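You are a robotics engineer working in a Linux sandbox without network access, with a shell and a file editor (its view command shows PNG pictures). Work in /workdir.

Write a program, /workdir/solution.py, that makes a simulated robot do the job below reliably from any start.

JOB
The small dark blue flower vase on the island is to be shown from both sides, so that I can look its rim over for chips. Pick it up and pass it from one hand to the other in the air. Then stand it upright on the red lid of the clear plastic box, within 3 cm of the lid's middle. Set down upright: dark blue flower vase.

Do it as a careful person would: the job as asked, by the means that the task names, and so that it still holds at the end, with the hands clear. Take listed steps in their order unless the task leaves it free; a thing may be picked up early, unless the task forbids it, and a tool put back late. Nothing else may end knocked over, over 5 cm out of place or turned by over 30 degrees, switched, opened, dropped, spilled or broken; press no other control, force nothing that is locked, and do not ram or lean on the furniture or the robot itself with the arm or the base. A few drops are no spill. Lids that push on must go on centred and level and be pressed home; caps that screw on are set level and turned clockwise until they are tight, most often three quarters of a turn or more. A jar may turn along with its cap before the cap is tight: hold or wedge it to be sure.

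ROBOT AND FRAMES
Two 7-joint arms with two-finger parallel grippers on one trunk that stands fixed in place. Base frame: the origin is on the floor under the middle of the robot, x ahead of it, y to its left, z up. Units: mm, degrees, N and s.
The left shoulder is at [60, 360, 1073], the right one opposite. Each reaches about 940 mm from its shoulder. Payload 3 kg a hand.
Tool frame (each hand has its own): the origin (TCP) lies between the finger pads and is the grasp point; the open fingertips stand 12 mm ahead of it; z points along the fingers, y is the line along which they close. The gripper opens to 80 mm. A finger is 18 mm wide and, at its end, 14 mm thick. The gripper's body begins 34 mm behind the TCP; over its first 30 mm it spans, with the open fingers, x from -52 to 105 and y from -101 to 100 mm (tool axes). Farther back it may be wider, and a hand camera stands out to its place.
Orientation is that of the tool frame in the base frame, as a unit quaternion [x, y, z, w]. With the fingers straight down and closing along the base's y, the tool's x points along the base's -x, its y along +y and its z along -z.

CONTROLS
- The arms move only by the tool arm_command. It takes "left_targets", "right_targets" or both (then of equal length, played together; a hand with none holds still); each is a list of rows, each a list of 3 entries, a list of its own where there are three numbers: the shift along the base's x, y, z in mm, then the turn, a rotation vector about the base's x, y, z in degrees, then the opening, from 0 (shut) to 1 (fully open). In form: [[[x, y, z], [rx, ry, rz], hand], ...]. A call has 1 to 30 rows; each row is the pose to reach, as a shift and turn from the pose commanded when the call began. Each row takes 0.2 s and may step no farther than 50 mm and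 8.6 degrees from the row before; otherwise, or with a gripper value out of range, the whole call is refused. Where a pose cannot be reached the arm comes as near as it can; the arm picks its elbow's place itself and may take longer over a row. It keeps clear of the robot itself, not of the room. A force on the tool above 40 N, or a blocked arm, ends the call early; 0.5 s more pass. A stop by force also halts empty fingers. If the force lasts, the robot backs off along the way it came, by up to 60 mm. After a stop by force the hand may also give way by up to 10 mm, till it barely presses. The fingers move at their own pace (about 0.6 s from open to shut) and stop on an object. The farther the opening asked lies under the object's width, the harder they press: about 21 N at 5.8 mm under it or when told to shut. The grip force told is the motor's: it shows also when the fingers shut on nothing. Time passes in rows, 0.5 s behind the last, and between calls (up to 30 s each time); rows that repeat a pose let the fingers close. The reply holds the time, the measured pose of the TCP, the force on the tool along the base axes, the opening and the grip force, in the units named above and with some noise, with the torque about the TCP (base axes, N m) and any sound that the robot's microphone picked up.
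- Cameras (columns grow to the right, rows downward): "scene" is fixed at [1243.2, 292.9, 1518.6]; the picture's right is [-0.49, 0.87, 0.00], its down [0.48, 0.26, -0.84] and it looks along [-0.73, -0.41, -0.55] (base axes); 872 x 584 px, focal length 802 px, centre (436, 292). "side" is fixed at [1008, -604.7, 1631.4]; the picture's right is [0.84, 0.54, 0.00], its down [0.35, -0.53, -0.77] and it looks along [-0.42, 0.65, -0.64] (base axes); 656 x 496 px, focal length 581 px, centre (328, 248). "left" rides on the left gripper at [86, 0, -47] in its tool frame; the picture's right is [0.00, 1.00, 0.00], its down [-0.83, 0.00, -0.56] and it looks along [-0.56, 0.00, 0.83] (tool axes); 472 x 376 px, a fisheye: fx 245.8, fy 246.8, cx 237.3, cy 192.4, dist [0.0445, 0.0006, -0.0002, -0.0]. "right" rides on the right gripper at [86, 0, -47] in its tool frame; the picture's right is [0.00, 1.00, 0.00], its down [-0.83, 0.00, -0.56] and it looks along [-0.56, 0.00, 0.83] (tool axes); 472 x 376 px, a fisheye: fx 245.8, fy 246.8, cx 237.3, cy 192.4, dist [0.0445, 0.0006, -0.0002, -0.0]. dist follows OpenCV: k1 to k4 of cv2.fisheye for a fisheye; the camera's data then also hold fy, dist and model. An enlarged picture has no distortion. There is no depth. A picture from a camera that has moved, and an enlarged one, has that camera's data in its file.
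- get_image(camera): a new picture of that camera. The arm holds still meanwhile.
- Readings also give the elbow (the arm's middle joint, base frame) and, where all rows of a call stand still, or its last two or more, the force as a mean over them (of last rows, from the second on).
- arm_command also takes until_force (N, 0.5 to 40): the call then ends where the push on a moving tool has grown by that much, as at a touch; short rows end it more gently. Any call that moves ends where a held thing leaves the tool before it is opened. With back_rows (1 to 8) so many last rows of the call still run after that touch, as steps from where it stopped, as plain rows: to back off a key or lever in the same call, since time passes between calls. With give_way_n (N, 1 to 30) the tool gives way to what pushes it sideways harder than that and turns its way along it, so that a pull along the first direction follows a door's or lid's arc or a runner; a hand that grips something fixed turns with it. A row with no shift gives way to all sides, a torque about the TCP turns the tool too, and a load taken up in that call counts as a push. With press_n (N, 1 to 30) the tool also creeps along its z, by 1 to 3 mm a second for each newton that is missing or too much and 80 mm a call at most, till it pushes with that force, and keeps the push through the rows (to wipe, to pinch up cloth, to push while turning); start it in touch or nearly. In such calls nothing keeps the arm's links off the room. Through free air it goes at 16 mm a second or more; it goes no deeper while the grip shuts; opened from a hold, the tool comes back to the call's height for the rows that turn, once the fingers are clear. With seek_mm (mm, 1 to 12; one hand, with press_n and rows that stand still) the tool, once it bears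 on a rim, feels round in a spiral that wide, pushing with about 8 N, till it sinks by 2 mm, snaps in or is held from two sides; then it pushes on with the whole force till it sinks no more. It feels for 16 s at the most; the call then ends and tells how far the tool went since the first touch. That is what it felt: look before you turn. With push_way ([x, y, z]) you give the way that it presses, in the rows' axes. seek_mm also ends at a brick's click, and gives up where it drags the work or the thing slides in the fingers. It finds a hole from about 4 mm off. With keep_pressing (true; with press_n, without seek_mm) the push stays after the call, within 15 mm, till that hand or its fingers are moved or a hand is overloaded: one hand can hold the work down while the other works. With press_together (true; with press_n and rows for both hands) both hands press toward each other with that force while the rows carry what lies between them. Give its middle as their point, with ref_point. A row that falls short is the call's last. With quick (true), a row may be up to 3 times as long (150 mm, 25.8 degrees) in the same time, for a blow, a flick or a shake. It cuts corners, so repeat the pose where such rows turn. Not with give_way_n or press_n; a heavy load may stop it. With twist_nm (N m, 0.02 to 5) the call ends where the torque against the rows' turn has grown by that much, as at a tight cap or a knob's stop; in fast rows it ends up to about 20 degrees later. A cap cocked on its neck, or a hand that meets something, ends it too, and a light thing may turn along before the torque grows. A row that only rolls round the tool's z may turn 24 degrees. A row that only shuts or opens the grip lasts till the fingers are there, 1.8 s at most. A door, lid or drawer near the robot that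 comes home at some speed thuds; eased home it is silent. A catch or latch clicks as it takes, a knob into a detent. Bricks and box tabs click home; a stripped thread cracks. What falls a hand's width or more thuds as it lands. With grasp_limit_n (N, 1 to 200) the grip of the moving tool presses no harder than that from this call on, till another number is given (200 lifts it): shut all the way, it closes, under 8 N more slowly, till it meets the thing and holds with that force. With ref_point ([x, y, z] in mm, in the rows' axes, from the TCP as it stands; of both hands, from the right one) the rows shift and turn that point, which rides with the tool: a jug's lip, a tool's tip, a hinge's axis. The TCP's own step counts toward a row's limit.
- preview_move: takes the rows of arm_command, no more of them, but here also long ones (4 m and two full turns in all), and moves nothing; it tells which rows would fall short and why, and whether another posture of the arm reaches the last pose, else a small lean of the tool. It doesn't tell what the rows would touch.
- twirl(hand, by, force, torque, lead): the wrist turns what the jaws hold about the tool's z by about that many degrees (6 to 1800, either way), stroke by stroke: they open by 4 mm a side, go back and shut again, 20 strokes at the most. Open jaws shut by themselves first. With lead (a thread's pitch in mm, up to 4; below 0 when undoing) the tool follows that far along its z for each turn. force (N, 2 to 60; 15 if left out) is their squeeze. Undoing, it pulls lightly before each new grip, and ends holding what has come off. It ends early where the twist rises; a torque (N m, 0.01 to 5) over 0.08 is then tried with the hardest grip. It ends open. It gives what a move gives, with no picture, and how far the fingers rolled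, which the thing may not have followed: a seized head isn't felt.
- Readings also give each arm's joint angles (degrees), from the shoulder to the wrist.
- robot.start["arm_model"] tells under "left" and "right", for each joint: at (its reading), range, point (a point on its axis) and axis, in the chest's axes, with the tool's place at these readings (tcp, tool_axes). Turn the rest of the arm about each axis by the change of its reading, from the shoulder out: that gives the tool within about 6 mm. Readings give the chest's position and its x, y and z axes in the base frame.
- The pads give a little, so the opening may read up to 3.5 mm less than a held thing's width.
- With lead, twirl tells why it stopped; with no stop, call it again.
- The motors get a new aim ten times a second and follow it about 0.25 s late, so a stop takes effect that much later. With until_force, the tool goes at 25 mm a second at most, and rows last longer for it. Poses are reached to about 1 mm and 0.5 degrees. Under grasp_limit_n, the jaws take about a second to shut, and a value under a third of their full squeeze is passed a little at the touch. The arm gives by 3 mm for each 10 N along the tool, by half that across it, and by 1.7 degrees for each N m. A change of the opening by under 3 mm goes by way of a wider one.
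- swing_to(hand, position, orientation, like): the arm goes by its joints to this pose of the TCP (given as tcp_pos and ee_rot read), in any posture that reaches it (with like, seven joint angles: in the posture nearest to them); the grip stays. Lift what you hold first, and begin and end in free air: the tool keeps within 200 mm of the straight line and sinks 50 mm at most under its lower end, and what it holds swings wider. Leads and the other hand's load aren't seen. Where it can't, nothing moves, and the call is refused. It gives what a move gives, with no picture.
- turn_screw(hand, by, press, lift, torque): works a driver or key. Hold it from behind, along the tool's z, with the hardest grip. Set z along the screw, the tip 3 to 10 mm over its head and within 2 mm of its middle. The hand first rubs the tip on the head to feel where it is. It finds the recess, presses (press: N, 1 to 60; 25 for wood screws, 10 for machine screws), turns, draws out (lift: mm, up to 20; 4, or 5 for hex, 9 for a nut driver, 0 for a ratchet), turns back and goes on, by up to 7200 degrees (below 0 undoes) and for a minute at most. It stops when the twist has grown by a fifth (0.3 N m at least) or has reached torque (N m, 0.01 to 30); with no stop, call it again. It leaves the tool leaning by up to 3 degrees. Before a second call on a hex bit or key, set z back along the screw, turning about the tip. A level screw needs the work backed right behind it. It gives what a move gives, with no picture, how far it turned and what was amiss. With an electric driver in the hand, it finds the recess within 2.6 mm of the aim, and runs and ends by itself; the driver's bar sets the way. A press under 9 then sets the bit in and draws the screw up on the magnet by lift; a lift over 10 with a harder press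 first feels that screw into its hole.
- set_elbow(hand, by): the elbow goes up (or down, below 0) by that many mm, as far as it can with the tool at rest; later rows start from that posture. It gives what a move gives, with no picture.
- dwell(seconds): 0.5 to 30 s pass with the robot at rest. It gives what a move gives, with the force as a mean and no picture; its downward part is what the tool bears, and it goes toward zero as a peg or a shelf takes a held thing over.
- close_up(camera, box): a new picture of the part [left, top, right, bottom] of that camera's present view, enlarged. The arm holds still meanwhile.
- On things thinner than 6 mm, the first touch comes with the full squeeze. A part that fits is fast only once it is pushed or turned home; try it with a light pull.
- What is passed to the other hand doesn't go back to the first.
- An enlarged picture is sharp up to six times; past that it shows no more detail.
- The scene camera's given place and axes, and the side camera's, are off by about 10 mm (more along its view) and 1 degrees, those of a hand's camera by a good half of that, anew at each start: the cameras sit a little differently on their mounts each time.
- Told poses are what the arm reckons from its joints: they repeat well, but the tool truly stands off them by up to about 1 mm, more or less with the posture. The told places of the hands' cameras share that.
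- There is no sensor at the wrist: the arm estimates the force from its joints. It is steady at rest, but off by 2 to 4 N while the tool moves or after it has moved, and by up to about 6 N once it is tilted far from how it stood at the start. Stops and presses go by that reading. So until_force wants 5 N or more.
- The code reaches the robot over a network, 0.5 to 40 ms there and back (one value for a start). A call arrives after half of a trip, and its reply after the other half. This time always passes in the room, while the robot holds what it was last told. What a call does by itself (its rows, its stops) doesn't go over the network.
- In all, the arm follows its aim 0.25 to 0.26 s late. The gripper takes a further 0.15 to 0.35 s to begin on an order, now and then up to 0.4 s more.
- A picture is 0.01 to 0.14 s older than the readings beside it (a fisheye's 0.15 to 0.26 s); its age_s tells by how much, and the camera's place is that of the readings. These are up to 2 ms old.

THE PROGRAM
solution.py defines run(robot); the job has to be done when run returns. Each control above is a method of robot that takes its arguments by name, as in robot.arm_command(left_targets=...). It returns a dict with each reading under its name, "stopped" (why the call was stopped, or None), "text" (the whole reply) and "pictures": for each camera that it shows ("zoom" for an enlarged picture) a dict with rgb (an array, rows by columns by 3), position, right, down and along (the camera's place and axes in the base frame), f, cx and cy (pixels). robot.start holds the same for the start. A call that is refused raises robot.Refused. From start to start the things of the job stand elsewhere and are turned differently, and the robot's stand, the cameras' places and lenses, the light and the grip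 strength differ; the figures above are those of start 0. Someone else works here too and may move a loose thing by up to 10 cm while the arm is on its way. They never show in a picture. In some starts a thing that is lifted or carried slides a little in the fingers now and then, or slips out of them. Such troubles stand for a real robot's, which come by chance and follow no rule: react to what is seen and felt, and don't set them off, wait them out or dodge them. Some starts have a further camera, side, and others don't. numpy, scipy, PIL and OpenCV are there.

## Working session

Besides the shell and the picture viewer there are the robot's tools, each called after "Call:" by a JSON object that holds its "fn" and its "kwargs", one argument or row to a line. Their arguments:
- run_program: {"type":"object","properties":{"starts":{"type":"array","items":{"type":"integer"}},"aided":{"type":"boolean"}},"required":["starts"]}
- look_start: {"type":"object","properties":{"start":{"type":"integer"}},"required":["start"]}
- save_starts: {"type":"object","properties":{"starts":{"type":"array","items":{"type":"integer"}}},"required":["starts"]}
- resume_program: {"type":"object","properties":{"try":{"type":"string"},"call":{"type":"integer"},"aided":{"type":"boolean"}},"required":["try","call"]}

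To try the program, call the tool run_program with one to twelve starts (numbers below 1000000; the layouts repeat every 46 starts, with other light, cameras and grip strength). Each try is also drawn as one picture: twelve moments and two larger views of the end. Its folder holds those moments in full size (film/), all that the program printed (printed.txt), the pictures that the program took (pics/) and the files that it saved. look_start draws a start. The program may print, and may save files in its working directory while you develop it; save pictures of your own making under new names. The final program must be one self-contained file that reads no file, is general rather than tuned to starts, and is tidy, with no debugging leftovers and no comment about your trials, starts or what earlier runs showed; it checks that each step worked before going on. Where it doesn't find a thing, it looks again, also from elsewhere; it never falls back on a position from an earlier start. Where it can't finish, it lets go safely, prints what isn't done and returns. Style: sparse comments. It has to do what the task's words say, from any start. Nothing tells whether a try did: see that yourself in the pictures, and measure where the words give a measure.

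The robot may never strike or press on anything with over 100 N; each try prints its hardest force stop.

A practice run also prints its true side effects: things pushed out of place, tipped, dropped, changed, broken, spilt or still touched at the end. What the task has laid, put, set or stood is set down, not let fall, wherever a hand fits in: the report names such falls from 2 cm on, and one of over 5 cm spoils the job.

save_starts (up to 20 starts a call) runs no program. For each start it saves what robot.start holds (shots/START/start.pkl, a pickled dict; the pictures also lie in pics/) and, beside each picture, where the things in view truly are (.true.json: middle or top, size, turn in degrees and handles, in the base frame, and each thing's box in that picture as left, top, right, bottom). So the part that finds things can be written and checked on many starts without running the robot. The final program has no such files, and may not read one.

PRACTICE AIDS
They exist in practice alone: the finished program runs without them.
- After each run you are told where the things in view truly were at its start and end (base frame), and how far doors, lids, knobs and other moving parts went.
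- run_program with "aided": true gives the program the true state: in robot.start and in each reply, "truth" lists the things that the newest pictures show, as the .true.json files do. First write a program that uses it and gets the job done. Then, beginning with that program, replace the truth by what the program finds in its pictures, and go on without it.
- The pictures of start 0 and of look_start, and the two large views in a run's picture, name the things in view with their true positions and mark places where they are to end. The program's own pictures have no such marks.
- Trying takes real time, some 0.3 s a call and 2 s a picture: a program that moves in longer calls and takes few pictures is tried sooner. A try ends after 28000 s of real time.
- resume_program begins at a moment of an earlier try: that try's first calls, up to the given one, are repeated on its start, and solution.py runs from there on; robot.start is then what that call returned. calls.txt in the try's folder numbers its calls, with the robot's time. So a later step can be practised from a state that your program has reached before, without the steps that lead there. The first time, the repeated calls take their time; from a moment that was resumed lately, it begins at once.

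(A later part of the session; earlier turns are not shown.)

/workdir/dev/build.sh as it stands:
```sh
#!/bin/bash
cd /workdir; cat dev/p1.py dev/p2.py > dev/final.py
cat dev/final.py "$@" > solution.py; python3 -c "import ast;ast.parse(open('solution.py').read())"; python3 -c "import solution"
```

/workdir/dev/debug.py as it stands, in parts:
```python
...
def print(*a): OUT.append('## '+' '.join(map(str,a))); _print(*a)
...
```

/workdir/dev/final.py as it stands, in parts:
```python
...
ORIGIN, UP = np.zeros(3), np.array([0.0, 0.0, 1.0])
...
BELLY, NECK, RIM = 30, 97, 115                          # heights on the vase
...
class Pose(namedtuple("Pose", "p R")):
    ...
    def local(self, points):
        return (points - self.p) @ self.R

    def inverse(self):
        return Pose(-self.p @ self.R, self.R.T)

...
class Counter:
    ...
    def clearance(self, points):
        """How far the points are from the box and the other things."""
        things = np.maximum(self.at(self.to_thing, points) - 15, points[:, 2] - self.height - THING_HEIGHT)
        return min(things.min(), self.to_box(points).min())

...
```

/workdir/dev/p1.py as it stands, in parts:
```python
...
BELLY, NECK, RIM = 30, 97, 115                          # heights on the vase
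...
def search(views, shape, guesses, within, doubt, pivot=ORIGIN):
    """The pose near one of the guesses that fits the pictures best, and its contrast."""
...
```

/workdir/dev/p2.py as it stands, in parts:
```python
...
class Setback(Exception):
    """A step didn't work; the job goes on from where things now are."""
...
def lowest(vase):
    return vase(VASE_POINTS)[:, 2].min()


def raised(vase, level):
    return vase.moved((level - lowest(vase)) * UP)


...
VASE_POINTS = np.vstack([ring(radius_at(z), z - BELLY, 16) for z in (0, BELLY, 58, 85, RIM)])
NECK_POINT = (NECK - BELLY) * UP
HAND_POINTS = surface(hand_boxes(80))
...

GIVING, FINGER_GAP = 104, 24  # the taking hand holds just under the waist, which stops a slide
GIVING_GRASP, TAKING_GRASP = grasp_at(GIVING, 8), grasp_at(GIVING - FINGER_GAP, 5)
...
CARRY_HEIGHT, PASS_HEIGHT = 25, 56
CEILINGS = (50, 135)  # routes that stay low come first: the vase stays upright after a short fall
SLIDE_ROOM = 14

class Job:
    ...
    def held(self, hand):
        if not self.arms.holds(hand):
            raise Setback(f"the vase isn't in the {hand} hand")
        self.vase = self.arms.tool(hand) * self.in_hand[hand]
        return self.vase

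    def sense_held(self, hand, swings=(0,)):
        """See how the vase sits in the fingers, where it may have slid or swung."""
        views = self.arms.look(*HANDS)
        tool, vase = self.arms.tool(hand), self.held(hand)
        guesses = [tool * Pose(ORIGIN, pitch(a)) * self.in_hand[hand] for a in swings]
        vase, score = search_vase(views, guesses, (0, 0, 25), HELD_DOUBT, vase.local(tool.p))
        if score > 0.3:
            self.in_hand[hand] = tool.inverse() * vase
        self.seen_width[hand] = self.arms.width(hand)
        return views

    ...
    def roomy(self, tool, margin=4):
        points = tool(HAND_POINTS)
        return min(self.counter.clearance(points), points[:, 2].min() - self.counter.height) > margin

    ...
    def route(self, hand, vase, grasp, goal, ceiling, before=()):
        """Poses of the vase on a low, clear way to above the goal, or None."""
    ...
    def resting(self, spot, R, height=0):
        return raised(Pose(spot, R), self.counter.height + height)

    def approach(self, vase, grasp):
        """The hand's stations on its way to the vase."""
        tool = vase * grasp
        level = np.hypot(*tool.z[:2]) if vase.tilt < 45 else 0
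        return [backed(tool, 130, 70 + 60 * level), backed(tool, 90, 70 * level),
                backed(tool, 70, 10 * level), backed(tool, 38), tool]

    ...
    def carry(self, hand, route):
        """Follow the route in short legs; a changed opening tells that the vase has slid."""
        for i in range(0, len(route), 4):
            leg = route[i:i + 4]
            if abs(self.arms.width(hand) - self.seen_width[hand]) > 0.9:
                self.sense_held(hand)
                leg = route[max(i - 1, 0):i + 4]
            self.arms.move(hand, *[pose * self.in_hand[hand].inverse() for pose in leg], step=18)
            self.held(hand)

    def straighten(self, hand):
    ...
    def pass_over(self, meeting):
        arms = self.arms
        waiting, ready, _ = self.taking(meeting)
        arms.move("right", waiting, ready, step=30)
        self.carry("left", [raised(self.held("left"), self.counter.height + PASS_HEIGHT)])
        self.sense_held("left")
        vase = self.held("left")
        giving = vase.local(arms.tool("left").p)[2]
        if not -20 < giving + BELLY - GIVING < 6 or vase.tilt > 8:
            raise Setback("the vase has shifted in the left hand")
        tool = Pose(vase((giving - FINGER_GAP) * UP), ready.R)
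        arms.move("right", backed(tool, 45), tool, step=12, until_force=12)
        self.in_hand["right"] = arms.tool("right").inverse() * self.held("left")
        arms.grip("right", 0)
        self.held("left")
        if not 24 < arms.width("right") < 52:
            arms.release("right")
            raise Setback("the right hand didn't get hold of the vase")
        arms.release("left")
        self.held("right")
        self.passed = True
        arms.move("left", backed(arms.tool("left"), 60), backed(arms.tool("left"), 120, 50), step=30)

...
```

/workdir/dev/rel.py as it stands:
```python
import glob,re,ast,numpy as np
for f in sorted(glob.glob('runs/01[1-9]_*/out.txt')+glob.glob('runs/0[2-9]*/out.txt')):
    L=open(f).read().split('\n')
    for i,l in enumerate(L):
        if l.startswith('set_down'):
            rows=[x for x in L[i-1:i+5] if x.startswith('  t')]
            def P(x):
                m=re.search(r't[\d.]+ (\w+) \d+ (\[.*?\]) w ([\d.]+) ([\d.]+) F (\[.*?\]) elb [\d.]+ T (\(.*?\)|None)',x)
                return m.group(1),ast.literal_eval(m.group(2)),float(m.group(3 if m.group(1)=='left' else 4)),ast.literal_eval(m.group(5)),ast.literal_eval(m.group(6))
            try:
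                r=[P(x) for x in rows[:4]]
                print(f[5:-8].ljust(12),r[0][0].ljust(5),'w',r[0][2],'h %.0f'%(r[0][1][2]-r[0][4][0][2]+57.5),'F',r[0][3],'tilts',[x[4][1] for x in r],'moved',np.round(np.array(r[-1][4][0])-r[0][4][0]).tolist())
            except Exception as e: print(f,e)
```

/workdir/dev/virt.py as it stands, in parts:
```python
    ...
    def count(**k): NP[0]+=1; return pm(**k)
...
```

View /workdir/runs/024_start4605/film.png

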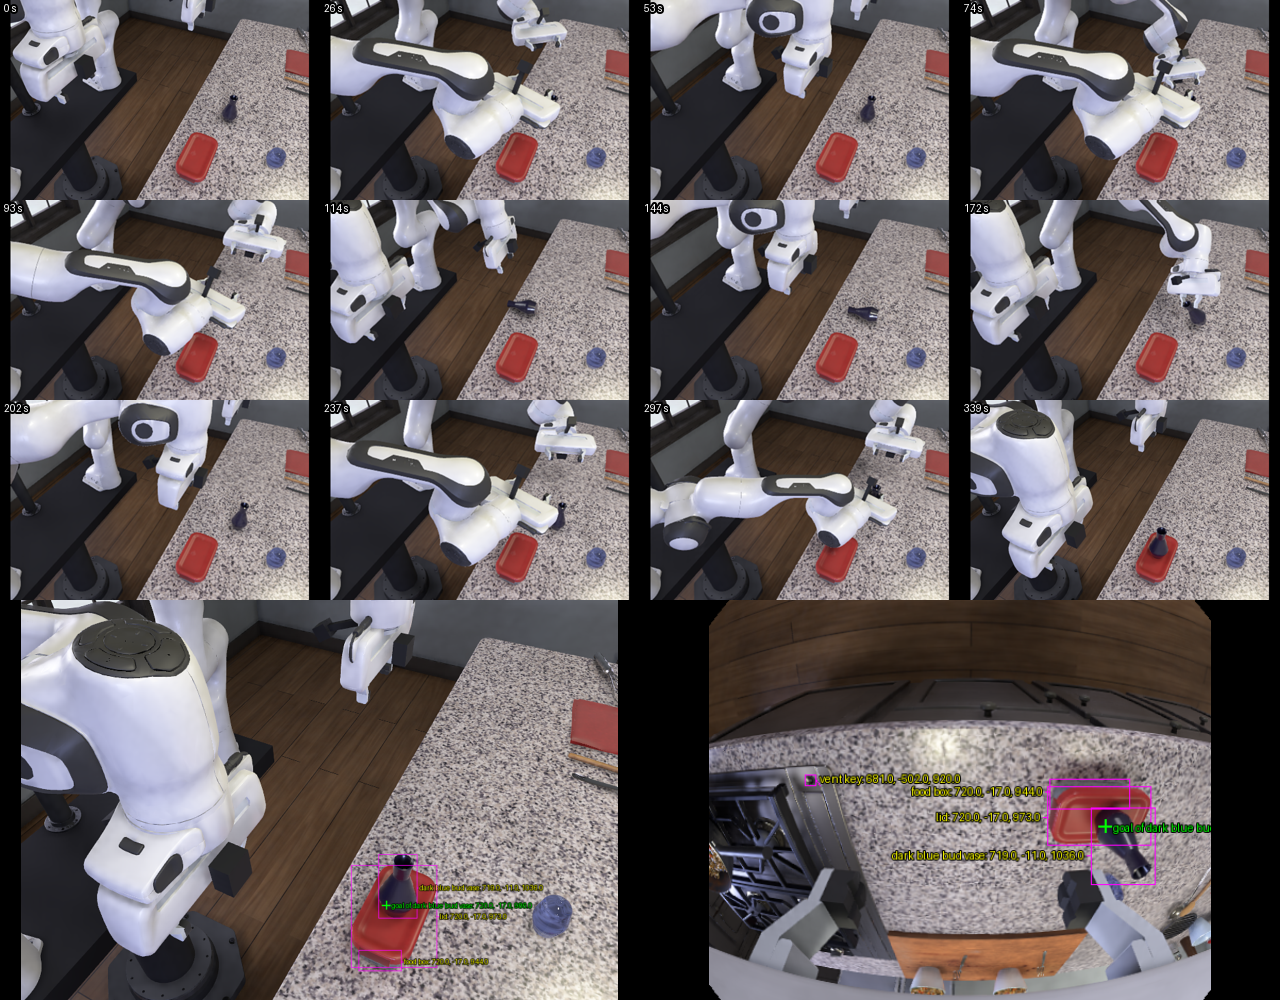

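```bash
cd /workdir && cat > dev/holds.py <<'EOF'
import glob,re,ast,sys,numpy as np
pat=re.compile(r't([\d.]+) (\w+) (\d+) (\[.*?\]) w ([\d.]+) ([\d.]+) F (\[.*?\]) elb [\d.]+ T (\(.*?\)|None)(.*)')
files=sorted(sum([glob.glob(f'runs/{p}*/out.txt') for p in sys.argv[1:]],[]))
for f in files:
    out=[]; last={'left':None,'right':None}; pos={}
    for l in open(f):
        if l.startswith('## DROP'): out.append('DROP'); break
        m=pat.search(l)
        if not m: continue
        h=m.group(2); p=np.array(ast.literal_eval(m.group(4))); w=float(m.group(5 if h=='left' else 6)); T=ast.literal_eval(m.group(8))
        if T is None: continue
        hh=p[2]-T[0][2]+57.5
        d=p-pos.get(h,p); pos[h]=p
        if last[h] is None:
            if 15<w<45 and np.linalg.norm(d)<3 and T[1]<10 and not (out and out[-1]==f'{h[0]}open'): last[h]=[hh,w,0]; out.append(f'| {h[0].upper()} h{hh:.0f} w{w:.1f}')
        else:
            last[h][2]+=np.linalg.norm(d)
            if w<15: out.append(f'OUT(after {last[h][2]:.0f}, dz {d[2]:.0f}, tilt {T[1]})'); last[h]=None
            elif w>last[h][1]+2.5: last[h]=None; out.append(f'{h[0]}open')
            elif abs(hh-last[h][0])>2.2 or abs(w-last[h][1])>.7: out.append(f'->h{hh:.0f} w{w:.1f} (after {last[h][2]:.0f}, dz {d[2]:.0f})'); last[h][:2]=hh,w
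        if w>70 and out and f'{h[0]}open' in out: out.remove(f'{h[0]}open')
    print(f[5:-8].ljust(14),' '.join(o for o in out if 'open' not in o))
EOF
python3 dev/holds.py 00 010 011 012 013 015 016 024 | cut -c1-260
```

```text
006_start1     
006_start10    
006_start17    
006_start19    
006_start20    
006_start21    
006_start27    
006_start3     
006_start4     
006_start5     
006_start7     
006_start9     
010_start0     | L h99 w27.8 | R h68 w41.0 ->h90 w26.2 (after 240, dz 25)
010_start4     | L h100 w27.7 ->h119 w28.9 (after 24, dz 19) | R h67 w41.3
011_start1     | L h103 w28.6 | R h78 w33.0 ->h80 w32.3 (after 45, dz 0)
011_start17    | L h104 w28.5 | R h80 w32.9 ->h86 w29.0 (after 44, dz 0) ->h88 w27.4 (after 152, dz 42)
011_start21    | L h104 w28.5 ->h99 w27.6 (after 106, dz 0) | R h76 w35.1
011_start3     | L h105 w28.8 | R h80 w31.4 ->h88 w27.0 (after 44, dz -1)
011_start5     | L h105 w29.1 | R h81 w31.3
011_start7     | L h103 w28.7 ->h109 w29.3 (after 47, dz 25) | R h85 w28.7 ->h88 w27.0 (after 266, dz -0)
012_start0     | L h105 w28.6 | R h81 w32.1 ->h89 w26.5 (after 44, dz -1)
012_start10    | L h104 w28.6 | R h80 w32.3 ->h90 w25.8 (after 44, dz 0)
012_start11    | L h105 w28.6 | R h81 w31.5
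012_start12    | L h104 w28.6 | R h80 w32.2 ->h89 w26.4 (after 44, dz -1)
012_start13    | L h104 w28.8 | R h80 w32.0 ->h89 w26.2 (after 44, dz 0)
012_start14    | L h105 w28.9 OUT(after 31, dz 25, tilt 0) | L h105 w28.7 | R h81 w32.1 ->h87 w27.5 (after 44, dz 0) ->h88 w26.7 (after 294, dz -2)
012_start15    | L h104 w28.4 | R h80 w32.0
012_start2     | L h101 w27.7 | R h78 w33.5 ->h88 w26.9 (after 45, dz -1)
012_start4     | L h105 w28.9 OUT(after 51, dz 24, tilt 0) | L h105 w28.9 | R h81 w32.4 ->h90 w26.1 (after 149, dz 37)
012_start6     | L h104 w28.5 | R h81 w32.2
012_start8     | L h103 w28.8 | R h79 w33.1
012_start9     | L h105 w28.7 | R h81 w32.0
013_start15    | L h105 w28.8 | R h81 w31.3 DROP
013_start16    | L h106 w28.9 | R h83 w30.0 ->h89 w26.5 (after 44, dz -0) DROP
013_start18    | L h104 w28.5 OUT(after 28, dz 26, tilt 0) | L h105 w28.9 OUT(after 58, dz 31, tilt 58)
013_start19    | L h105 w28.9 | R h81 w30.8 ->h86 w27.8 (after 44, dz 0) DROP
013_start2     | L h101 w27.8 | R h78 w33.1 ->h90 w26.3 (after 45, dz -1) DROP
013_start20    | L h106 w28.7 | R h82 w30.7 ->h89 w26.4 (after 45, dz -1) DROP
013_start22    | L h106 w28.7 | R h82 w31.5 ->h87 w27.6 (after 141, dz 38) DROP
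013_start23    | L h105 w28.8 | R h81 w31.4 ->h89 w26.0 (after 44, dz 0) DROP
015_start15    | L h105 w28.4 | R h81 w31.3 DROP
015_start16    | L h106 w28.5 | R h83 w30.4 DROP
015_start2     | L h101 w27.9 | R h78 w33.4 ->h89 w26.3 (after 43, dz -0) DROP
015_start20    | L h105 w28.7 | R h81 w31.7 ->h89 w26.7 (after 44, dz -0) DROP
015_start22    | L h105 w28.7 | R h81 w32.3 ->h83 w31.4 (after 135, dz 32) DROP
015_start23    | L h105 w28.8 | R h80 w31.6 ->h90 w26.0 (after 44, dz -0) DROP
016_start1     | L h102 w28.1 OUT(after 46, dz 26, tilt 0) | L h102 w28.3 | R h78 w33.2 ->h84 w30.0 (after 43, dz 0) ->h89 w26.5 (after 145, dz 36)
016_start15    | L h105 w28.4 | R h80 w32.0
016_start18    | L h104 w28.1 | L h103 w28.5 | R h79 w31.9
016_start2     | L h100 w27.8 | R h78 w33.3 ->h88 w26.1 (after 45, dz -0)
016_start21    | L h105 w28.5 ->h102 w28.2 (after 109, dz 30) | R h79 w33.0 ->h82 w31.5 (after 99, dz -1) ->h89 w26.4 (after 241, dz -0)
016_start24    | L h106 w28.8 | R h82 w31.5
016_start25    | L h105 w28.6 | R h80 w31.4 ->h89 w26.3 (after 43, dz -0)
016_start26    | L h104 w28.5 | R h80 w32.5 ->h84 w29.8 (after 275, dz -1)
016_start27    | L h105 w28.9 OUT(after 51, dz 27, tilt 0) | L h106 w28.9 | R h83 w30.4 ->h90 w26.4 (after 260, dz -0)
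016_start28    | L h106 w28.6 | R h82 w30.7 ->h84 w29.8 (after 45, dz 0) ->h90 w26.2 (after 104, dz -1)
016_start29    | L h104 w28.6 | R h80 w32.1
016_start3     | L h104 w28.8 | R h80 w31.8
024_start4600  | L h105 w28.8 | R h82 w30.6
024_start4601  | L h105 w28.8 | R h81 w32.0 ->h81 w34.4 (after 280, dz -0)
024_start4602  | L h103 w28.5 | R h79 w32.5
024_start4603  | L h104 w28.6 | R h81 w31.8 ->h83 w30.6 (after 42, dz -1) ->h86 w28.3 (after 260, dz 1)
024_start4604  | L h105 w28.6 OUT(after 26, dz 25, tilt 0) | L h104 w28.6 OUT(after 26, dz 26, tilt 0) | L h105 w28.7 ->h100 w27.9 (after 25, dz 25) | R h76 w34.9 ->h90 w26.4 (after 44, dz 0)
024_start4605  | L h107 w29.4 OUT(after 24, dz 24, tilt 2) | L h106 w29.1 OUT(after 63, dz 32, tilt 82) | L h103 w28.2 | L h106 w29.1 OUT(after 33, dz 25, tilt 0) | L h105 w29.1 | R h82 w32.4
024_start4606  | L h104 w28.6 | R h81 w31.9
024_start4607  | L h104 w28.8 | R h81 w31.0 ->h84 w29.0 (after 44, dz -0)
024_start4608  | L h105 w28.8 ->h103 w28.1 (after 44, dz 26) | R h80 w32.1
024_start4609  | L h104 w28.5 | R h79 w32.6
024_start4610  | L h106 w28.7 | R h83 w30.4
024_start4611  | L h106 w29.1 OUT(after 48, dz 26, tilt 0) | L h106 w28.9 | R h82 w31.5
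```

```bash
cd /workdir && python3 - <<'EOF'
def sub(f,pairs):
    s=open(f).read()
    for a,b in pairs:
        assert s.count(a)==1,(a,s.count(a)); s=s.replace(a,b)
    open(f,'w').write(s)
sub('dev/p2.py',[
("GIVING, FINGER_GAP = 104, 24 ","GIVING, FINGER_GAP = 94, 24 "),
("SLIDE_ROOM = 14","SLIDE_ROOM = 22"),
("if not -20 < giving + BELLY - GIVING < 6 or","if not -12 < giving + BELLY - GIVING < 16 or"),
])
EOF
dev/build.sh dev/debug.py
```

```text
(no output)
```

Call:
{"fn": "run_program", "kwargs": {
  "starts": [4604,4605,4611,1,27,14,4,18,4612,4613,4614,4615],
  "aided": true
}}

```text
start 4604: the program ran to its end; ended at 119 s after 107 calls; force stops 0; side effects: none; picture: runs/025_start4604/film.png
truly, at the start (base frame, mm): dark blue bud vase middle [813.0, 100.0, 972.0], turned -90.0 degrees; lid middle [773.0, -150.0, 973.0], turned -90.0 degrees; food box middle [773.0, -150.0, 944.0], turned -90.0 degrees
truly, at the end (base frame, mm): dark blue bud vase middle [775.0, -146.0, 1036.0], turned -125.0 degrees; lid middle [773.0, -150.0, 973.0], turned -90.0 degrees; vent key middle [781.0, -552.0, 920.0], slid to -0.0 (shut 0.0, open 2.0); food box middle [773.0, -150.0, 944.0], turned -90.0 degrees
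truly, parts that move: island utensil drawer slides from 0 (shut) to 360 (open) mm: 0 at the start, 0 to 0 on the way, 0 at the end; island spoon drawer slides from 0 (shut) to 360 (open) mm: 0 at the start, 0 to 0 on the way, 0 at the end; vent key slides from 0 (shut) to 2 (open) mm: -0 at the start, -0 to -0 on the way, -0 at the end
Done: the vase went from hand to hand and stands on the lid.

start 4605: the program ran to its end; ended at 99 s after 81 calls; force stops 0; side effects: none; picture: runs/025_start4605/film.png
truly, at the start (base frame, mm): dark blue bud vase middle [760.0, 233.0, 972.0], turned -90.0 degrees; lid middle [720.0, -17.0, 973.0], turned -90.0 degrees
truly, at the end (base frame, mm): dark blue bud vase middle [718.0, -15.0, 1036.0], turned -128.0 degrees; lid middle [720.0, -17.0, 973.0], turned -90.0 degrees; food box middle [720.0, -17.0, 944.0], turned -90.0 degrees; vent key middle [681.0, -502.0, 920.0], slid to -0.0 (shut 0.0, open 2.0)
truly, parts that move: island utensil drawer slides from 0 (shut) to 360 (open) mm: 0 at the start, 0 to 0 on the way, 0 at the end; vent key slides from 0 (shut) to 2 (open) mm: -0 at the start, -0 to -0 on the way, -0 at the end
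Done: the vase went from hand to hand and stands on the lid.

start 4611: the program ran to its end; ended at 105 s after 83 calls; force stops 0; side effects: none; picture: runs/025_start4611/film.png
truly, at the start (base frame, mm): dark blue bud vase middle [762.0, 50.0, 972.0], turned -90.0 degrees; lid middle [722.0, -200.0, 973.0], turned -90.0 degrees; food box middle [722.0, -200.0, 944.0], turned -90.0 degrees; vent key middle [731.0, -602.0, 920.0], slid to -0.0 (shut 0.0, open 2.0)
truly, at the end (base frame, mm): dark blue bud vase middle [716.0, -195.0, 1036.0], turned -104.0 degrees; lid middle [722.0, -200.0, 973.0], turned -90.0 degrees; vent key middle [731.0, -602.0, 920.0], slid to -0.0 (shut 0.0, open 2.0); food box middle [722.0, -200.0, 944.0], turned -90.0 degrees
truly, parts that move: vent key slides from 0 (shut) to 2 (open) mm: -0 at the start, -0 to -0 on the way, -0 at the end; island utensil drawer slides from 0 (shut) to 360 (open) mm: 0 at the start, 0 to 0 on the way, 0 at the end; island spoon drawer slides from 0 (shut) to 360 (open) mm: 0 at the start, 0 to 0 on the way, 0 at the end
Done: the vase went from hand to hand and stands on the lid.

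start 1: the program ran to its end; ended at 100 s after 83 calls; force stops 0; side effects: none; picture: runs/025_start1/film.png
truly, at the start (base frame, mm): dark blue bud vase middle [860.0, 16.0, 972.0], turned -90.0 degrees; lid middle [820.0, -234.0, 973.0], turned -90.0 degrees
truly, at the end (base frame, mm): dark blue bud vase middle [819.0, -236.0, 1036.0], turned -112.0 degrees; lid middle [820.0, -234.0, 973.0], turned -90.0 degrees; vent key middle [781.0, -502.0, 920.0], slid to -0.0 (shut 0.0, open 2.0); food box middle [820.0, -234.0, 944.0], turned -90.0 degrees
truly, parts that move: vent key slides from 0 (shut) to 2 (open) mm: -0 at the start, -0 to -0 on the way, -0 at the end; island utensil drawer slides from 0 (shut) to 360 (open) mm: 0 at the start, 0 to 0 on the way, 0 at the end; island spoon drawer slides from 0 (shut) to 360 (open) mm: 0 at the start, 0 to 0 on the way, 0 at the end
Done: the vase went from hand to hand and stands on the lid.

start 27: the program ran to its end; ended at 159 s after 140 calls; force stops 0; side effects: none; picture: runs/025_start27/film.png
truly, at the start (base frame, mm): dark blue bud vase middle [921.0, 150.0, 972.0], turned -90.0 degrees; lid middle [881.0, -100.0, 973.0], turned -90.0 degrees; food box middle [881.0, -100.0, 944.0], turned -90.0 degrees; vent key middle [781.0, -502.0, 920.0], slid to -0.0 (shut 0.0, open 2.0)
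truly, at the end (base frame, mm): dark blue bud vase middle [881.0, -97.0, 1036.0], turned -138.0 degrees; lid middle [881.0, -100.0, 973.0], turned -90.0 degrees; vent key middle [781.0, -502.0, 920.0], slid to -0.0 (shut 0.0, open 2.0); food box middle [881.0, -100.0, 944.0], turned -90.0 degrees
truly, parts that move: vent key slides from 0 (shut) to 2 (open) mm: -0 at the start, -0 to -0 on the way, -0 at the end; island utensil drawer slides from 0 (shut) to 360 (open) mm: 0 at the start, 0 to 0 on the way, 0 at the end; island spoon drawer slides from 0 (shut) to 360 (open) mm: 0 at the start, 0 to 0 on the way, 0 at the end
Looking again, as the vase isn't in the left hand.
Done: the vase went from hand to hand and stands on the lid.

start 14: the program ran to its end; ended at 116 s after 103 calls; force stops 0; side effects: none; picture: runs/025_start14/film.png
truly, at the start (base frame, mm): dark blue bud vase middle [760.0, 125.0, 972.0], turned -90.0 degrees; lid middle [720.0, -125.0, 973.0], turned -90.0 degrees; food box middle [720.0, -125.0, 944.0], turned -90.0 degrees
truly, at the end (base frame, mm): dark blue bud vase middle [720.0, -120.0, 1036.0], turned -101.0 degrees; lid middle [720.0, -125.0, 973.0], turned -90.0 degrees; food box middle [720.0, -125.0, 944.0], turned -90.0 degrees; vent key middle [681.0, -602.0, 920.0], slid to -0.0 (shut 0.0, open 2.0)
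truly, parts that move: island utensil drawer slides from 0 (shut) to 360 (open) mm: 0 at the start, 0 to 0 on the way, 0 at the end; island spoon drawer slides from 0 (shut) to 360 (open) mm: 0 at the start, 0 to 0 on the way, 0 at the end; vent key slides from 0 (shut) to 2 (open) mm: -0 at the start, -0 to -0 on the way, -0 at the end
Done: the vase went from hand to hand and stands on the lid.

start 4: the program ran to its end; ended at 103 s after 83 calls; force stops 0; side effects: none; picture: runs/025_start4/film.png
truly, at the start (base frame, mm): dark blue bud vase middle [813.0, 100.0, 972.0], turned -90.0 degrees; lid middle [773.0, -150.0, 973.0], turned -90.0 degrees
truly, at the end (base frame, mm): dark blue bud vase middle [769.0, -144.0, 1036.0], turned -115.0 degrees; lid middle [773.0, -150.0, 973.0], turned -90.0 degrees; vent key middle [781.0, -552.0, 920.0], slid to -0.0 (shut 0.0, open 2.0); food box middle [773.0, -150.0, 944.0], turned -90.0 degrees
truly, parts that move: island utensil drawer slides from 0 (shut) to 360 (open) mm: 0 at the start, 0 to 0 on the way, 0 at the end; island spoon drawer slides from 0 (shut) to 360 (open) mm: 0 at the start, 0 to 0 on the way, 0 at the end; vent key slides from 0 (shut) to 2 (open) mm: -0 at the start, -0 to -0 on the way, -0 at the end
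Done: the vase went from hand to hand and stands on the lid.

start 18: the program ran to its end; ended at 100 s after 81 calls; force stops 0; side effects: none; picture: runs/025_start18/film.png
truly, at the start (base frame, mm): dark blue bud vase middle [810.0, 34.0, 972.0], turned -90.0 degrees; lid middle [770.0, -216.0, 973.0], turned -90.0 degrees; food box middle [770.0, -216.0, 944.0], turned -90.0 degrees
truly, at the end (base frame, mm): dark blue bud vase middle [773.0, -214.0, 1036.0], turned -110.0 degrees; lid middle [770.0, -216.0, 973.0], turned -90.0 degrees; vent key middle [731.0, -552.0, 920.0], slid to -0.0 (shut 0.0, open 2.0); food box middle [770.0, -216.0, 944.0], turned -90.0 degrees
truly, parts that move: vent key slides from 0 (shut) to 2 (open) mm: -0 at the start, -0 to -0 on the way, -0 at the end; island utensil drawer slides from 0 (shut) to 360 (open) mm: 0 at the start, 0 to 0 on the way, 0 at the end; island spoon drawer slides from 0 (shut) to 360 (open) mm: 0 at the start, 0 to 0 on the way, 0 at the end
Done: the vase went from hand to hand and stands on the lid.

start 4612: the program ran to its end; ended at 103 s after 82 calls; force stops 0; side effects: none; picture: runs/025_start4612/film.png
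truly, at the start (base frame, mm): dark blue bud vase middle [860.0, 164.0, 972.0], turned -90.0 degrees; lid middle [820.0, -86.0, 973.0], turned -90.0 degrees
truly, at the end (base frame, mm): dark blue bud vase middle [820.0, -86.0, 1036.0], turned -123.0 degrees; lid middle [820.0, -86.0, 973.0], turned -90.0 degrees; food box middle [820.0, -86.0, 944.0], turned -90.0 degrees; vent key middle [781.0, -602.0, 920.0], slid to -0.0 (shut 0.0, open 2.0)
truly, parts that move: island utensil drawer slides from 0 (shut) to 360 (open) mm: 0 at the start, 0 to 0 on the way, 0 at the end; vent key slides from 0 (shut) to 2 (open) mm: -0 at the start, -0 to -0 on the way, -0 at the end
Done: the vase went from hand to hand and stands on the lid.

start 4613: the program ran to its end; ended at 102 s after 81 calls; force stops 0; side effects: none; picture: runs/025_start4613/film.png
truly, at the start (base frame, mm): dark blue bud vase middle [760.0, 244.0, 972.0], turned -90.0 degrees; lid middle [720.0, -6.0, 973.0], turned -90.0 degrees; food box middle [720.0, -6.0, 944.0], turned -90.0 degrees
truly, at the end (base frame, mm): dark blue bud vase middle [721.0, -7.0, 1036.0], turned -128.0 degrees; lid middle [720.0, -6.0, 973.0], turned -90.0 degrees; food box middle [720.0, -6.0, 944.0], turned -90.0 degrees
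truly, parts that move: island utensil drawer slides from 0 (shut) to 360 (open) mm: 0 at the start, 0 to 0 on the way, 0 at the end
Done: the vase went from hand to hand and stands on the lid.

start 4614: the program ran to its end; ended at 103 s after 85 calls; force stops 0; side effects: none; picture: runs/025_start4614/film.png
truly, at the start (base frame, mm): dark blue bud vase middle [760.0, 125.0, 972.0], turned -90.0 degrees; lid middle [720.0, -125.0, 973.0], turned -90.0 degrees; food box middle [720.0, -125.0, 944.0], turned -90.0 degrees
truly, at the end (base frame, mm): dark blue bud vase middle [719.0, -123.0, 1036.0], turned -115.0 degrees; lid middle [720.0, -125.0, 973.0], turned -90.0 degrees; food box middle [720.0, -125.0, 944.0], turned -90.0 degrees; vent key middle [681.0, -602.0, 920.0], slid to -0.0 (shut 0.0, open 2.0)
truly, parts that move: island utensil drawer slides from 0 (shut) to 360 (open) mm: 0 at the start, 0 to 0 on the way, 0 at the end; vent key slides from 0 (shut) to 2 (open) mm: -0 at the start, -0 to -0 on the way, -0 at the end
Done: the vase went from hand to hand and stands on the lid.

start 4615: the program ran to its end; ended at 103 s after 84 calls; force stops 0; side effects: none; picture: runs/025_start4615/film.png
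truly, at the start (base frame, mm): dark blue bud vase middle [905.0, 100.0, 972.0], turned -90.0 degrees; lid middle [865.0, -150.0, 973.0], turned -90.0 degrees
truly, at the end (base frame, mm): dark blue bud vase middle [866.0, -148.0, 1036.0], turned -131.0 degrees; lid middle [865.0, -150.0, 973.0], turned -90.0 degrees; vent key middle [731.0, -552.0, 920.0], slid to -0.0 (shut 0.0, open 2.0); food box middle [865.0, -150.0, 944.0], turned -90.0 degrees
truly, parts that move: vent key slides from 0 (shut) to 2 (open) mm: -0 at the start, -0 to -0 on the way, -0 at the end; island utensil drawer slides from 0 (shut) to 360 (open) mm: 0 at the start, 0 to 0 on the way, 0 at the end; island spoon drawer slides from 0 (shut) to 360 (open) mm: 0 at the start, 0 to 0 on the way, 0 at the end
Done: the vase went from hand to hand and stands on the lid.
```

```bash
cd /workdir && python3 dev/holds.py 025 | cut -c1-260; grep -v "reaches\|search\|follow_lid\|find_" runs/025_start27/out.txt | cut -c1-210 | sed -n 18,42p; python3 dev/rel.py | grep 02[45]
```

```text
025_start1     | L h91 w26.5 | R h67 w40.9 ->h72 w37.5 (after 100, dz 1) ->h73 w40.0 (after 297, dz -0)
025_start14    | L h95 w27.4 | R h72 w37.9 ->h90 w26.4 (after 44, dz -1)
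025_start18    | L h93 w26.2 | R h69 w39.1
025_start27    | L h96 w27.3 ->h121 w28.9 (after 34, dz 26) OUT(after 63, dz 24, tilt 2) | L h96 w27.3 | R h71 w38.1
025_start4     | L h95 w26.9 ->h92 w26.1 (after 59, dz 31) | R h68 w41.0
025_start4604  | L h96 w27.0 | R h72 w37.9 ->h73 w36.9 (after 44, dz 0) ->h75 w35.5 (after 103, dz -1) ->h77 w34.7 (after 158, dz 47) ->h79 w33.0 (after 262, dz 2) ->h81 w32.1 (after 286, dz -24)
025_start4605  | L h95 w27.3 | R h72 w38.4 ->h75 w36.6 (after 269, dz -1)
025_start4611  | L h95 w27.0 | R h72 w38.2 ->h74 w36.4 (after 44, dz -0)
025_start4612  | L h93 w26.9 | R h68 w39.4
025_start4613  | L h94 w26.8 | R h70 w38.7
025_start4614  | L h94 w26.7 ->h108 w28.6 (after 42, dz 26) | R h85 w28.9
025_start4615  | L h96 w27.4 | R h71 w38.0 ->h89 w26.4 (after 44, dz 1)
  t42.0 left 4 [791.7, 224.1, 1091.2] w 80.0 80.0 F [-0.6, -0.6, 1.1] elb 1330.2 T ([844.0, 151.0, 972.0], 0, -77.0) 
track 0.2s ('[843.0, 150.4, 973.4] tilt 0 hd -55', 'T', ([844.0, 151.0, 972.0], 0, -77.0))
  t44.5 left 4 [803.7, 207.4, 1029.9] w 80.0 80.0 F [-0.8, -0.1, 1.2] elb 1302.1 T ([844.0, 151.0, 972.0], 0, -77.0) 
track 0.2s ('[843.0, 150.6, 973.4] tilt 0 hd -55', 'T', ([844.0, 151.0, 972.0], 0, -77.0))
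  t46.8 left 3 [820.9, 181.0, 1015.1] w 80.0 80.0 F [-0.2, -0.8, 0.4] elb 1282.8 T ([844.0, 151.0, 972.0], 0, -77.0) 
track 0.2s ('[843.2, 150.7, 973.4] tilt 0 hd -55', 'T', ([844.0, 151.0, 972.0], 0, -77.0))
  t50.0 left 4 [843.5, 150.7, 1010.4] w 80.0 80.0 F [-0.6, -0.4, 1.1] elb 1261.9 T ([844.0, 151.0, 972.0], 0, -77.0) 
  t51.7 left 3 [843.5, 150.5, 1010.3] w 27.3 80.0 F [-0.6, -0.6, 1.3] elb 1261.1 T ([844.0, 151.0, 972.0], 0, -77.0) 
  t53.2 left 5 [822.6, 141.9, 1036.1] w 28.9 80.0 F [1.0, 0.1, 3.4] elb 1246.9 T ([825.0, 145.0, 973.0], 3, -100.0) 
sense_held 0.3s ('[823.4, 142.3, 973.2] tilt 1 hd -76', 'h 120.4', 'T', ([825.0, 145.0, 973.0], 3, -100.0))
  t56.0 left 4 [807.7, 134.2, 1059.8] w 0.0 80.0 F [0.4, -1.6, -0.5] elb 1224.9 T ([828.0, 145.0, 973.0], 2, -103.0) 
## Looking again, as the vase isn't in the left hand.
  t57.8 left 3 [807.7, 134.2, 1059.9] w 80.0 80.0 F [0.7, -1.5, -0.4] elb 1224.9 T ([826.0, 145.0, 972.0], 0, -103.0) 
  t59.7 left 7 [808.0, 203.9, 1176.2] w 80.0 80.0 F [0.1, -0.2, -0.5] elb 1252.2 T ([826.0, 145.0, 972.0], 0, -103.0) 
  t63.8 left 18 [674.2, 371.5, 1226.0] w 80.0 80.0 F [0.7, -0.8, 1.0] elb 1368.0 T ([826.0, 145.0, 972.0], 0, -103.0) 
  t68.7 right 21 [673.4, -88.6, 1227.0] w 80.0 80.0 F [-1.8, 0.9, 1.5] elb 1328.0 T ([826.0, 145.0, 972.0], 0, -103.0) 
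survey 5.0s (('[823.2, 144.8, 973.5] tilt 0 hd 5', 'T', ([826.0, 145.0, 972.0], 0, -103.0)), [879.2, -99.9, 984.0], ([881.0, -100.0, 973.0], 0, -90.0))
plan 0.0s ('left', '[823.2, 144.8, 973.5] tilt 0 hd -56', 'grasp', [0.99, 0.0, -0.14], [0.0, 0.0, 64.0], Meeting(spot=array([808.        , 136.        , 915.91556518]), headings={'left': -90, 'right': 76}), 6)
  t79.5 right 21 [762.2, -47.8, 1208.4] w 80.0 80.0 F [0.4, 1.9, 0.6] elb 1328.1 T ([826.0, 145.0, 972.0], 0, -103.0) 
  t84.3 left 21 [751.0, 251.4, 1157.2] w 80.0 80.0 F [0.4, -0.4, 0.4] elb 1364.0 T ([826.0, 145.0, 972.0], 0, -103.0) 
track 0.2s ('[824.6, 144.5, 973.5] tilt 0 hd -56', 'T', ([826.0, 145.0, 972.0], 0, -103.0))
  t86.8 left 4 [773.2, 218.0, 1092.8] w 80.0 80.0 F [-1.1, -0.5, 1.7] elb 1339.1 T ([826.0, 145.0, 972.0], 0, -103.0) 
track 0.2s ('[824.7, 144.3, 973.5] tilt 0 hd -56', 'T', ([826.0, 145.0, 972.0], 0, -103.0))
  t89.3 left 4 [786.2, 201.0, 1029.6] w 80.0 80.0 F [-0.4, 0.3, 0.3] elb 1311.9 T ([826.0, 145.0, 972.0], 0, -103.0) 
track 0.2s ('[824.6, 144.4, 973.5] tilt 0 hd -56', 'T', ([826.0, 145.0, 972.0], 0, -103.0))
024_start4600 right w 30.6 h 81 F [-3.3, 2.6, 7.9] tilts [0, 0, 0, 0] moved [-1.0, 0.0, 0.0]
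024_start4601 right w 31.6 h 81 F [-0.8, -2.0, 6.0] tilts [1, 0, 0, 0] moved [-1.0, -1.0, 0.0]
024_start4602 right w 32.4 h 79 F [1.6, 0.1, 7.6] tilts [0, 0, 0, 0] moved [0.0, -1.0, 0.0]
024_start4603 right w 27.8 h 87 F [-0.7, 0.1, 4.0] tilts [2, 0, 0, 0] moved [0.0, 1.0, 0.0]
024_start4604 right w 26.4 h 89 F [-1.7, -3.1, 3.2] tilts [0, 0, 0, 0] moved [-1.0, 0.0, 0.0]
024_start4605 left  w 28.2 h 103 F [-0.6, -0.1, 2.6] tilts [2, 0, 0, 0] moved [-1.0, 1.0, 0.0]
024_start4605 right w 32.1 h 81 F [-3.2, -6.2, 8.8] tilts [1, 0, 0, 0] moved [-2.0, 0.0, 0.0]
024_start4606 right w 31.6 h 80 F [1.6, -3.0, 4.7] tilts [0, 0, 0, 0] moved [0.0, 0.0, 0.0]
024_start4607 right w 28.8 h 84 F [3.2, -0.5, 3.6] tilts [0, 0, 0, 0] moved [0.0, 0.0, 0.0]
024_start4608 right w 31.9 h 80 F [2.3, -1.6, 7.8] tilts [1, 0, 0, 0] moved [0.0, -1.0, 0.0]
024_start4609 right w 32.3 h 80 F [0.7, 3.2, 5.6] tilts [1, 0, 0, 0] moved [0.0, -1.0, 0.0]
024_start4610 right w 30.1 h 83 F [1.6, -3.6, 4.9] tilts [1, 0, 0, 0] moved [-1.0, -1.0, 0.0]
024_start4611 right w 31.5 h 81 F [-1.5, 0.5, 6.8] tilts [0, 0, 0, 0] moved [0.0, -1.0, 0.0]
025_start1   right w 37.0 h 73 F [2.3, 4.4, 4.7] tilts [1, 0, 0, 0] moved [0.0, -1.0, 0.0]
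025_start14  right w 26.4 h 90 F [-1.0, 2.8, 1.9] tilts [1, 0, 0, 0] moved [0.0, 1.0, 0.0]
025_start18  right w 39.1 h 69 F [-0.1, -1.2, 5.6] tilts [0, 0, 0, 0] moved [3.0, 0.0, 0.0]
025_start27  right w 38.0 h 71 F [0.0, 2.4, 3.7] tilts [1, 0, 0, 0] moved [0.0, -1.0, 0.0]
025_start4   right w 41.0 h 68 F [0.3, -0.4, 2.1] tilts [1, 0, 0, 0] moved [-1.0, 1.0, 0.0]
025_start4604 right w 32.1 h 80 F [-1.7, -3.5, 2.5] tilts [3, 1, 0, 0] moved [2.0, -1.0, -1.0]
025_start4605 right w 36.3 h 74 F [-3.1, -4.9, 6.8] tilts [1, 0, 0, 0] moved [-1.0, -1.0, 0.0]
025_start4611 right w 36.4 h 74 F [-1.0, -1.4, 10.6] tilts [1, 1, 0, 0] moved [-2.0, 1.0, 0.0]
025_start4612 right w 39.3 h 69 F [1.1, 4.1, 7.2] tilts [1, 0, 0, 0] moved [0.0, -1.0, 0.0]
025_start4613 right w 38.5 h 70 F [3.4, 2.4, 0.2] tilts [1, 0, 0, 0] moved [0.0, -1.0, 0.0]
025_start4614 right w 28.9 h 86 F [2.8, 1.4, 0.3] tilts [0, 0, 0, 0] moved [-1.0, -1.0, 1.0]
025_start4615 right w 26.4 h 88 F [2.0, 2.0, 6.4] tilts [1, 0, 0, 0] moved [1.0, -1.0, 0.0]
```

```bash
cd /workdir && python3 - <<'EOF'
def sub(f,pairs):
    s=open(f).read()
    for a,b in pairs:
        assert s.count(a)==1,(a,s.count(a)); s=s.replace(a,b)
    open(f,'w').write(s)
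sub('dev/p2.py',[
("GIVING, FINGER_GAP = 94, 24  # the taking hand holds just under the waist, which stops a slide\n",
 "GIVING, FINGER_GAP = 94, 24  # one hand holds just over the waist, the other under it\nHIGHEST_HOLD = RIM - 4\n"),
("""    def sense_held(self, hand, swings=(0,)):""","""    def hold_height(self, hand):
        return self.in_hand[hand].inverse().p[2] + BELLY

    def sense_held(self, hand, swings=(0,)):"""),
("""    def approach(self, vase, grasp):""","""    def can_rest(self, hand):
        vase = self.resting(*self.held(hand))
        return (vase.tilt < 10 and self.counter.clearance(vase(VASE_POINTS)) > 20
                and self.roomy(vase * self.in_hand[hand].inverse()))

    def approach(self, vase, grasp):"""),
("""                leg = route[max(i - 1, 0):i + 4]
""","""                leg = route[max(i - 1, 0):i + 4]
            if self.hold_height(hand) > HIGHEST_HOLD and self.can_rest(hand):
                raise Setback("the vase has slid to its rim")
"""),
("""        self.carry("left", [raised(self.held("left"), self.counter.height + PASS_HEIGHT)])
        self.sense_held("left")
        vase = self.held("left")
        giving = vase.local(arms.tool("left").p)[2]
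        if not -12 < giving + BELLY - GIVING < 16 or vase.tilt > 8:
            raise Setback("the vase has shifted in the left hand")
        tool = Pose(vase((giving - FINGER_GAP) * UP), ready.R)
""","""        level = self.counter.height + PASS_HEIGHT
        for _ in range(3):
            self.carry("left", [raised(self.held("left"), level)])
            self.sense_held("left")
            if lowest(self.held("left")) > level - 4:
                break
        vase, giving = self.held("left"), self.hold_height("left")
        if not GIVING - 12 < giving < HIGHEST_HOLD or vase.tilt > 8:
            raise Setback("the vase has shifted in the left hand")
        tool = Pose(vase((giving - FINGER_GAP - BELLY) * UP), ready.R)
"""),
("NECK_POINT = (NECK - BELLY) * UP","NECK_POINT = (NECK - BELLY) * UP"),
])
EOF
dev/build.sh dev/debug.py; awk 'length>110' dev/final.py; python3 -m pyflakes dev/final.py 2>&1 | head
```

```text
            [(pose.p - now.p).tolist(), Rotation.from_matrix(pose.R @ now.R.T).as_rotvec(degrees=True).tolist(),
            arms.command(hand, path(arms.tool(hand), [arms.tool(hand).moved((7 - gap) * UP)], 5), until_force=9)
        missing = "standing it on the lid" if job.passed else "passing the vase over and standing it on the lid"
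python3.13: No module named pyflakes
```

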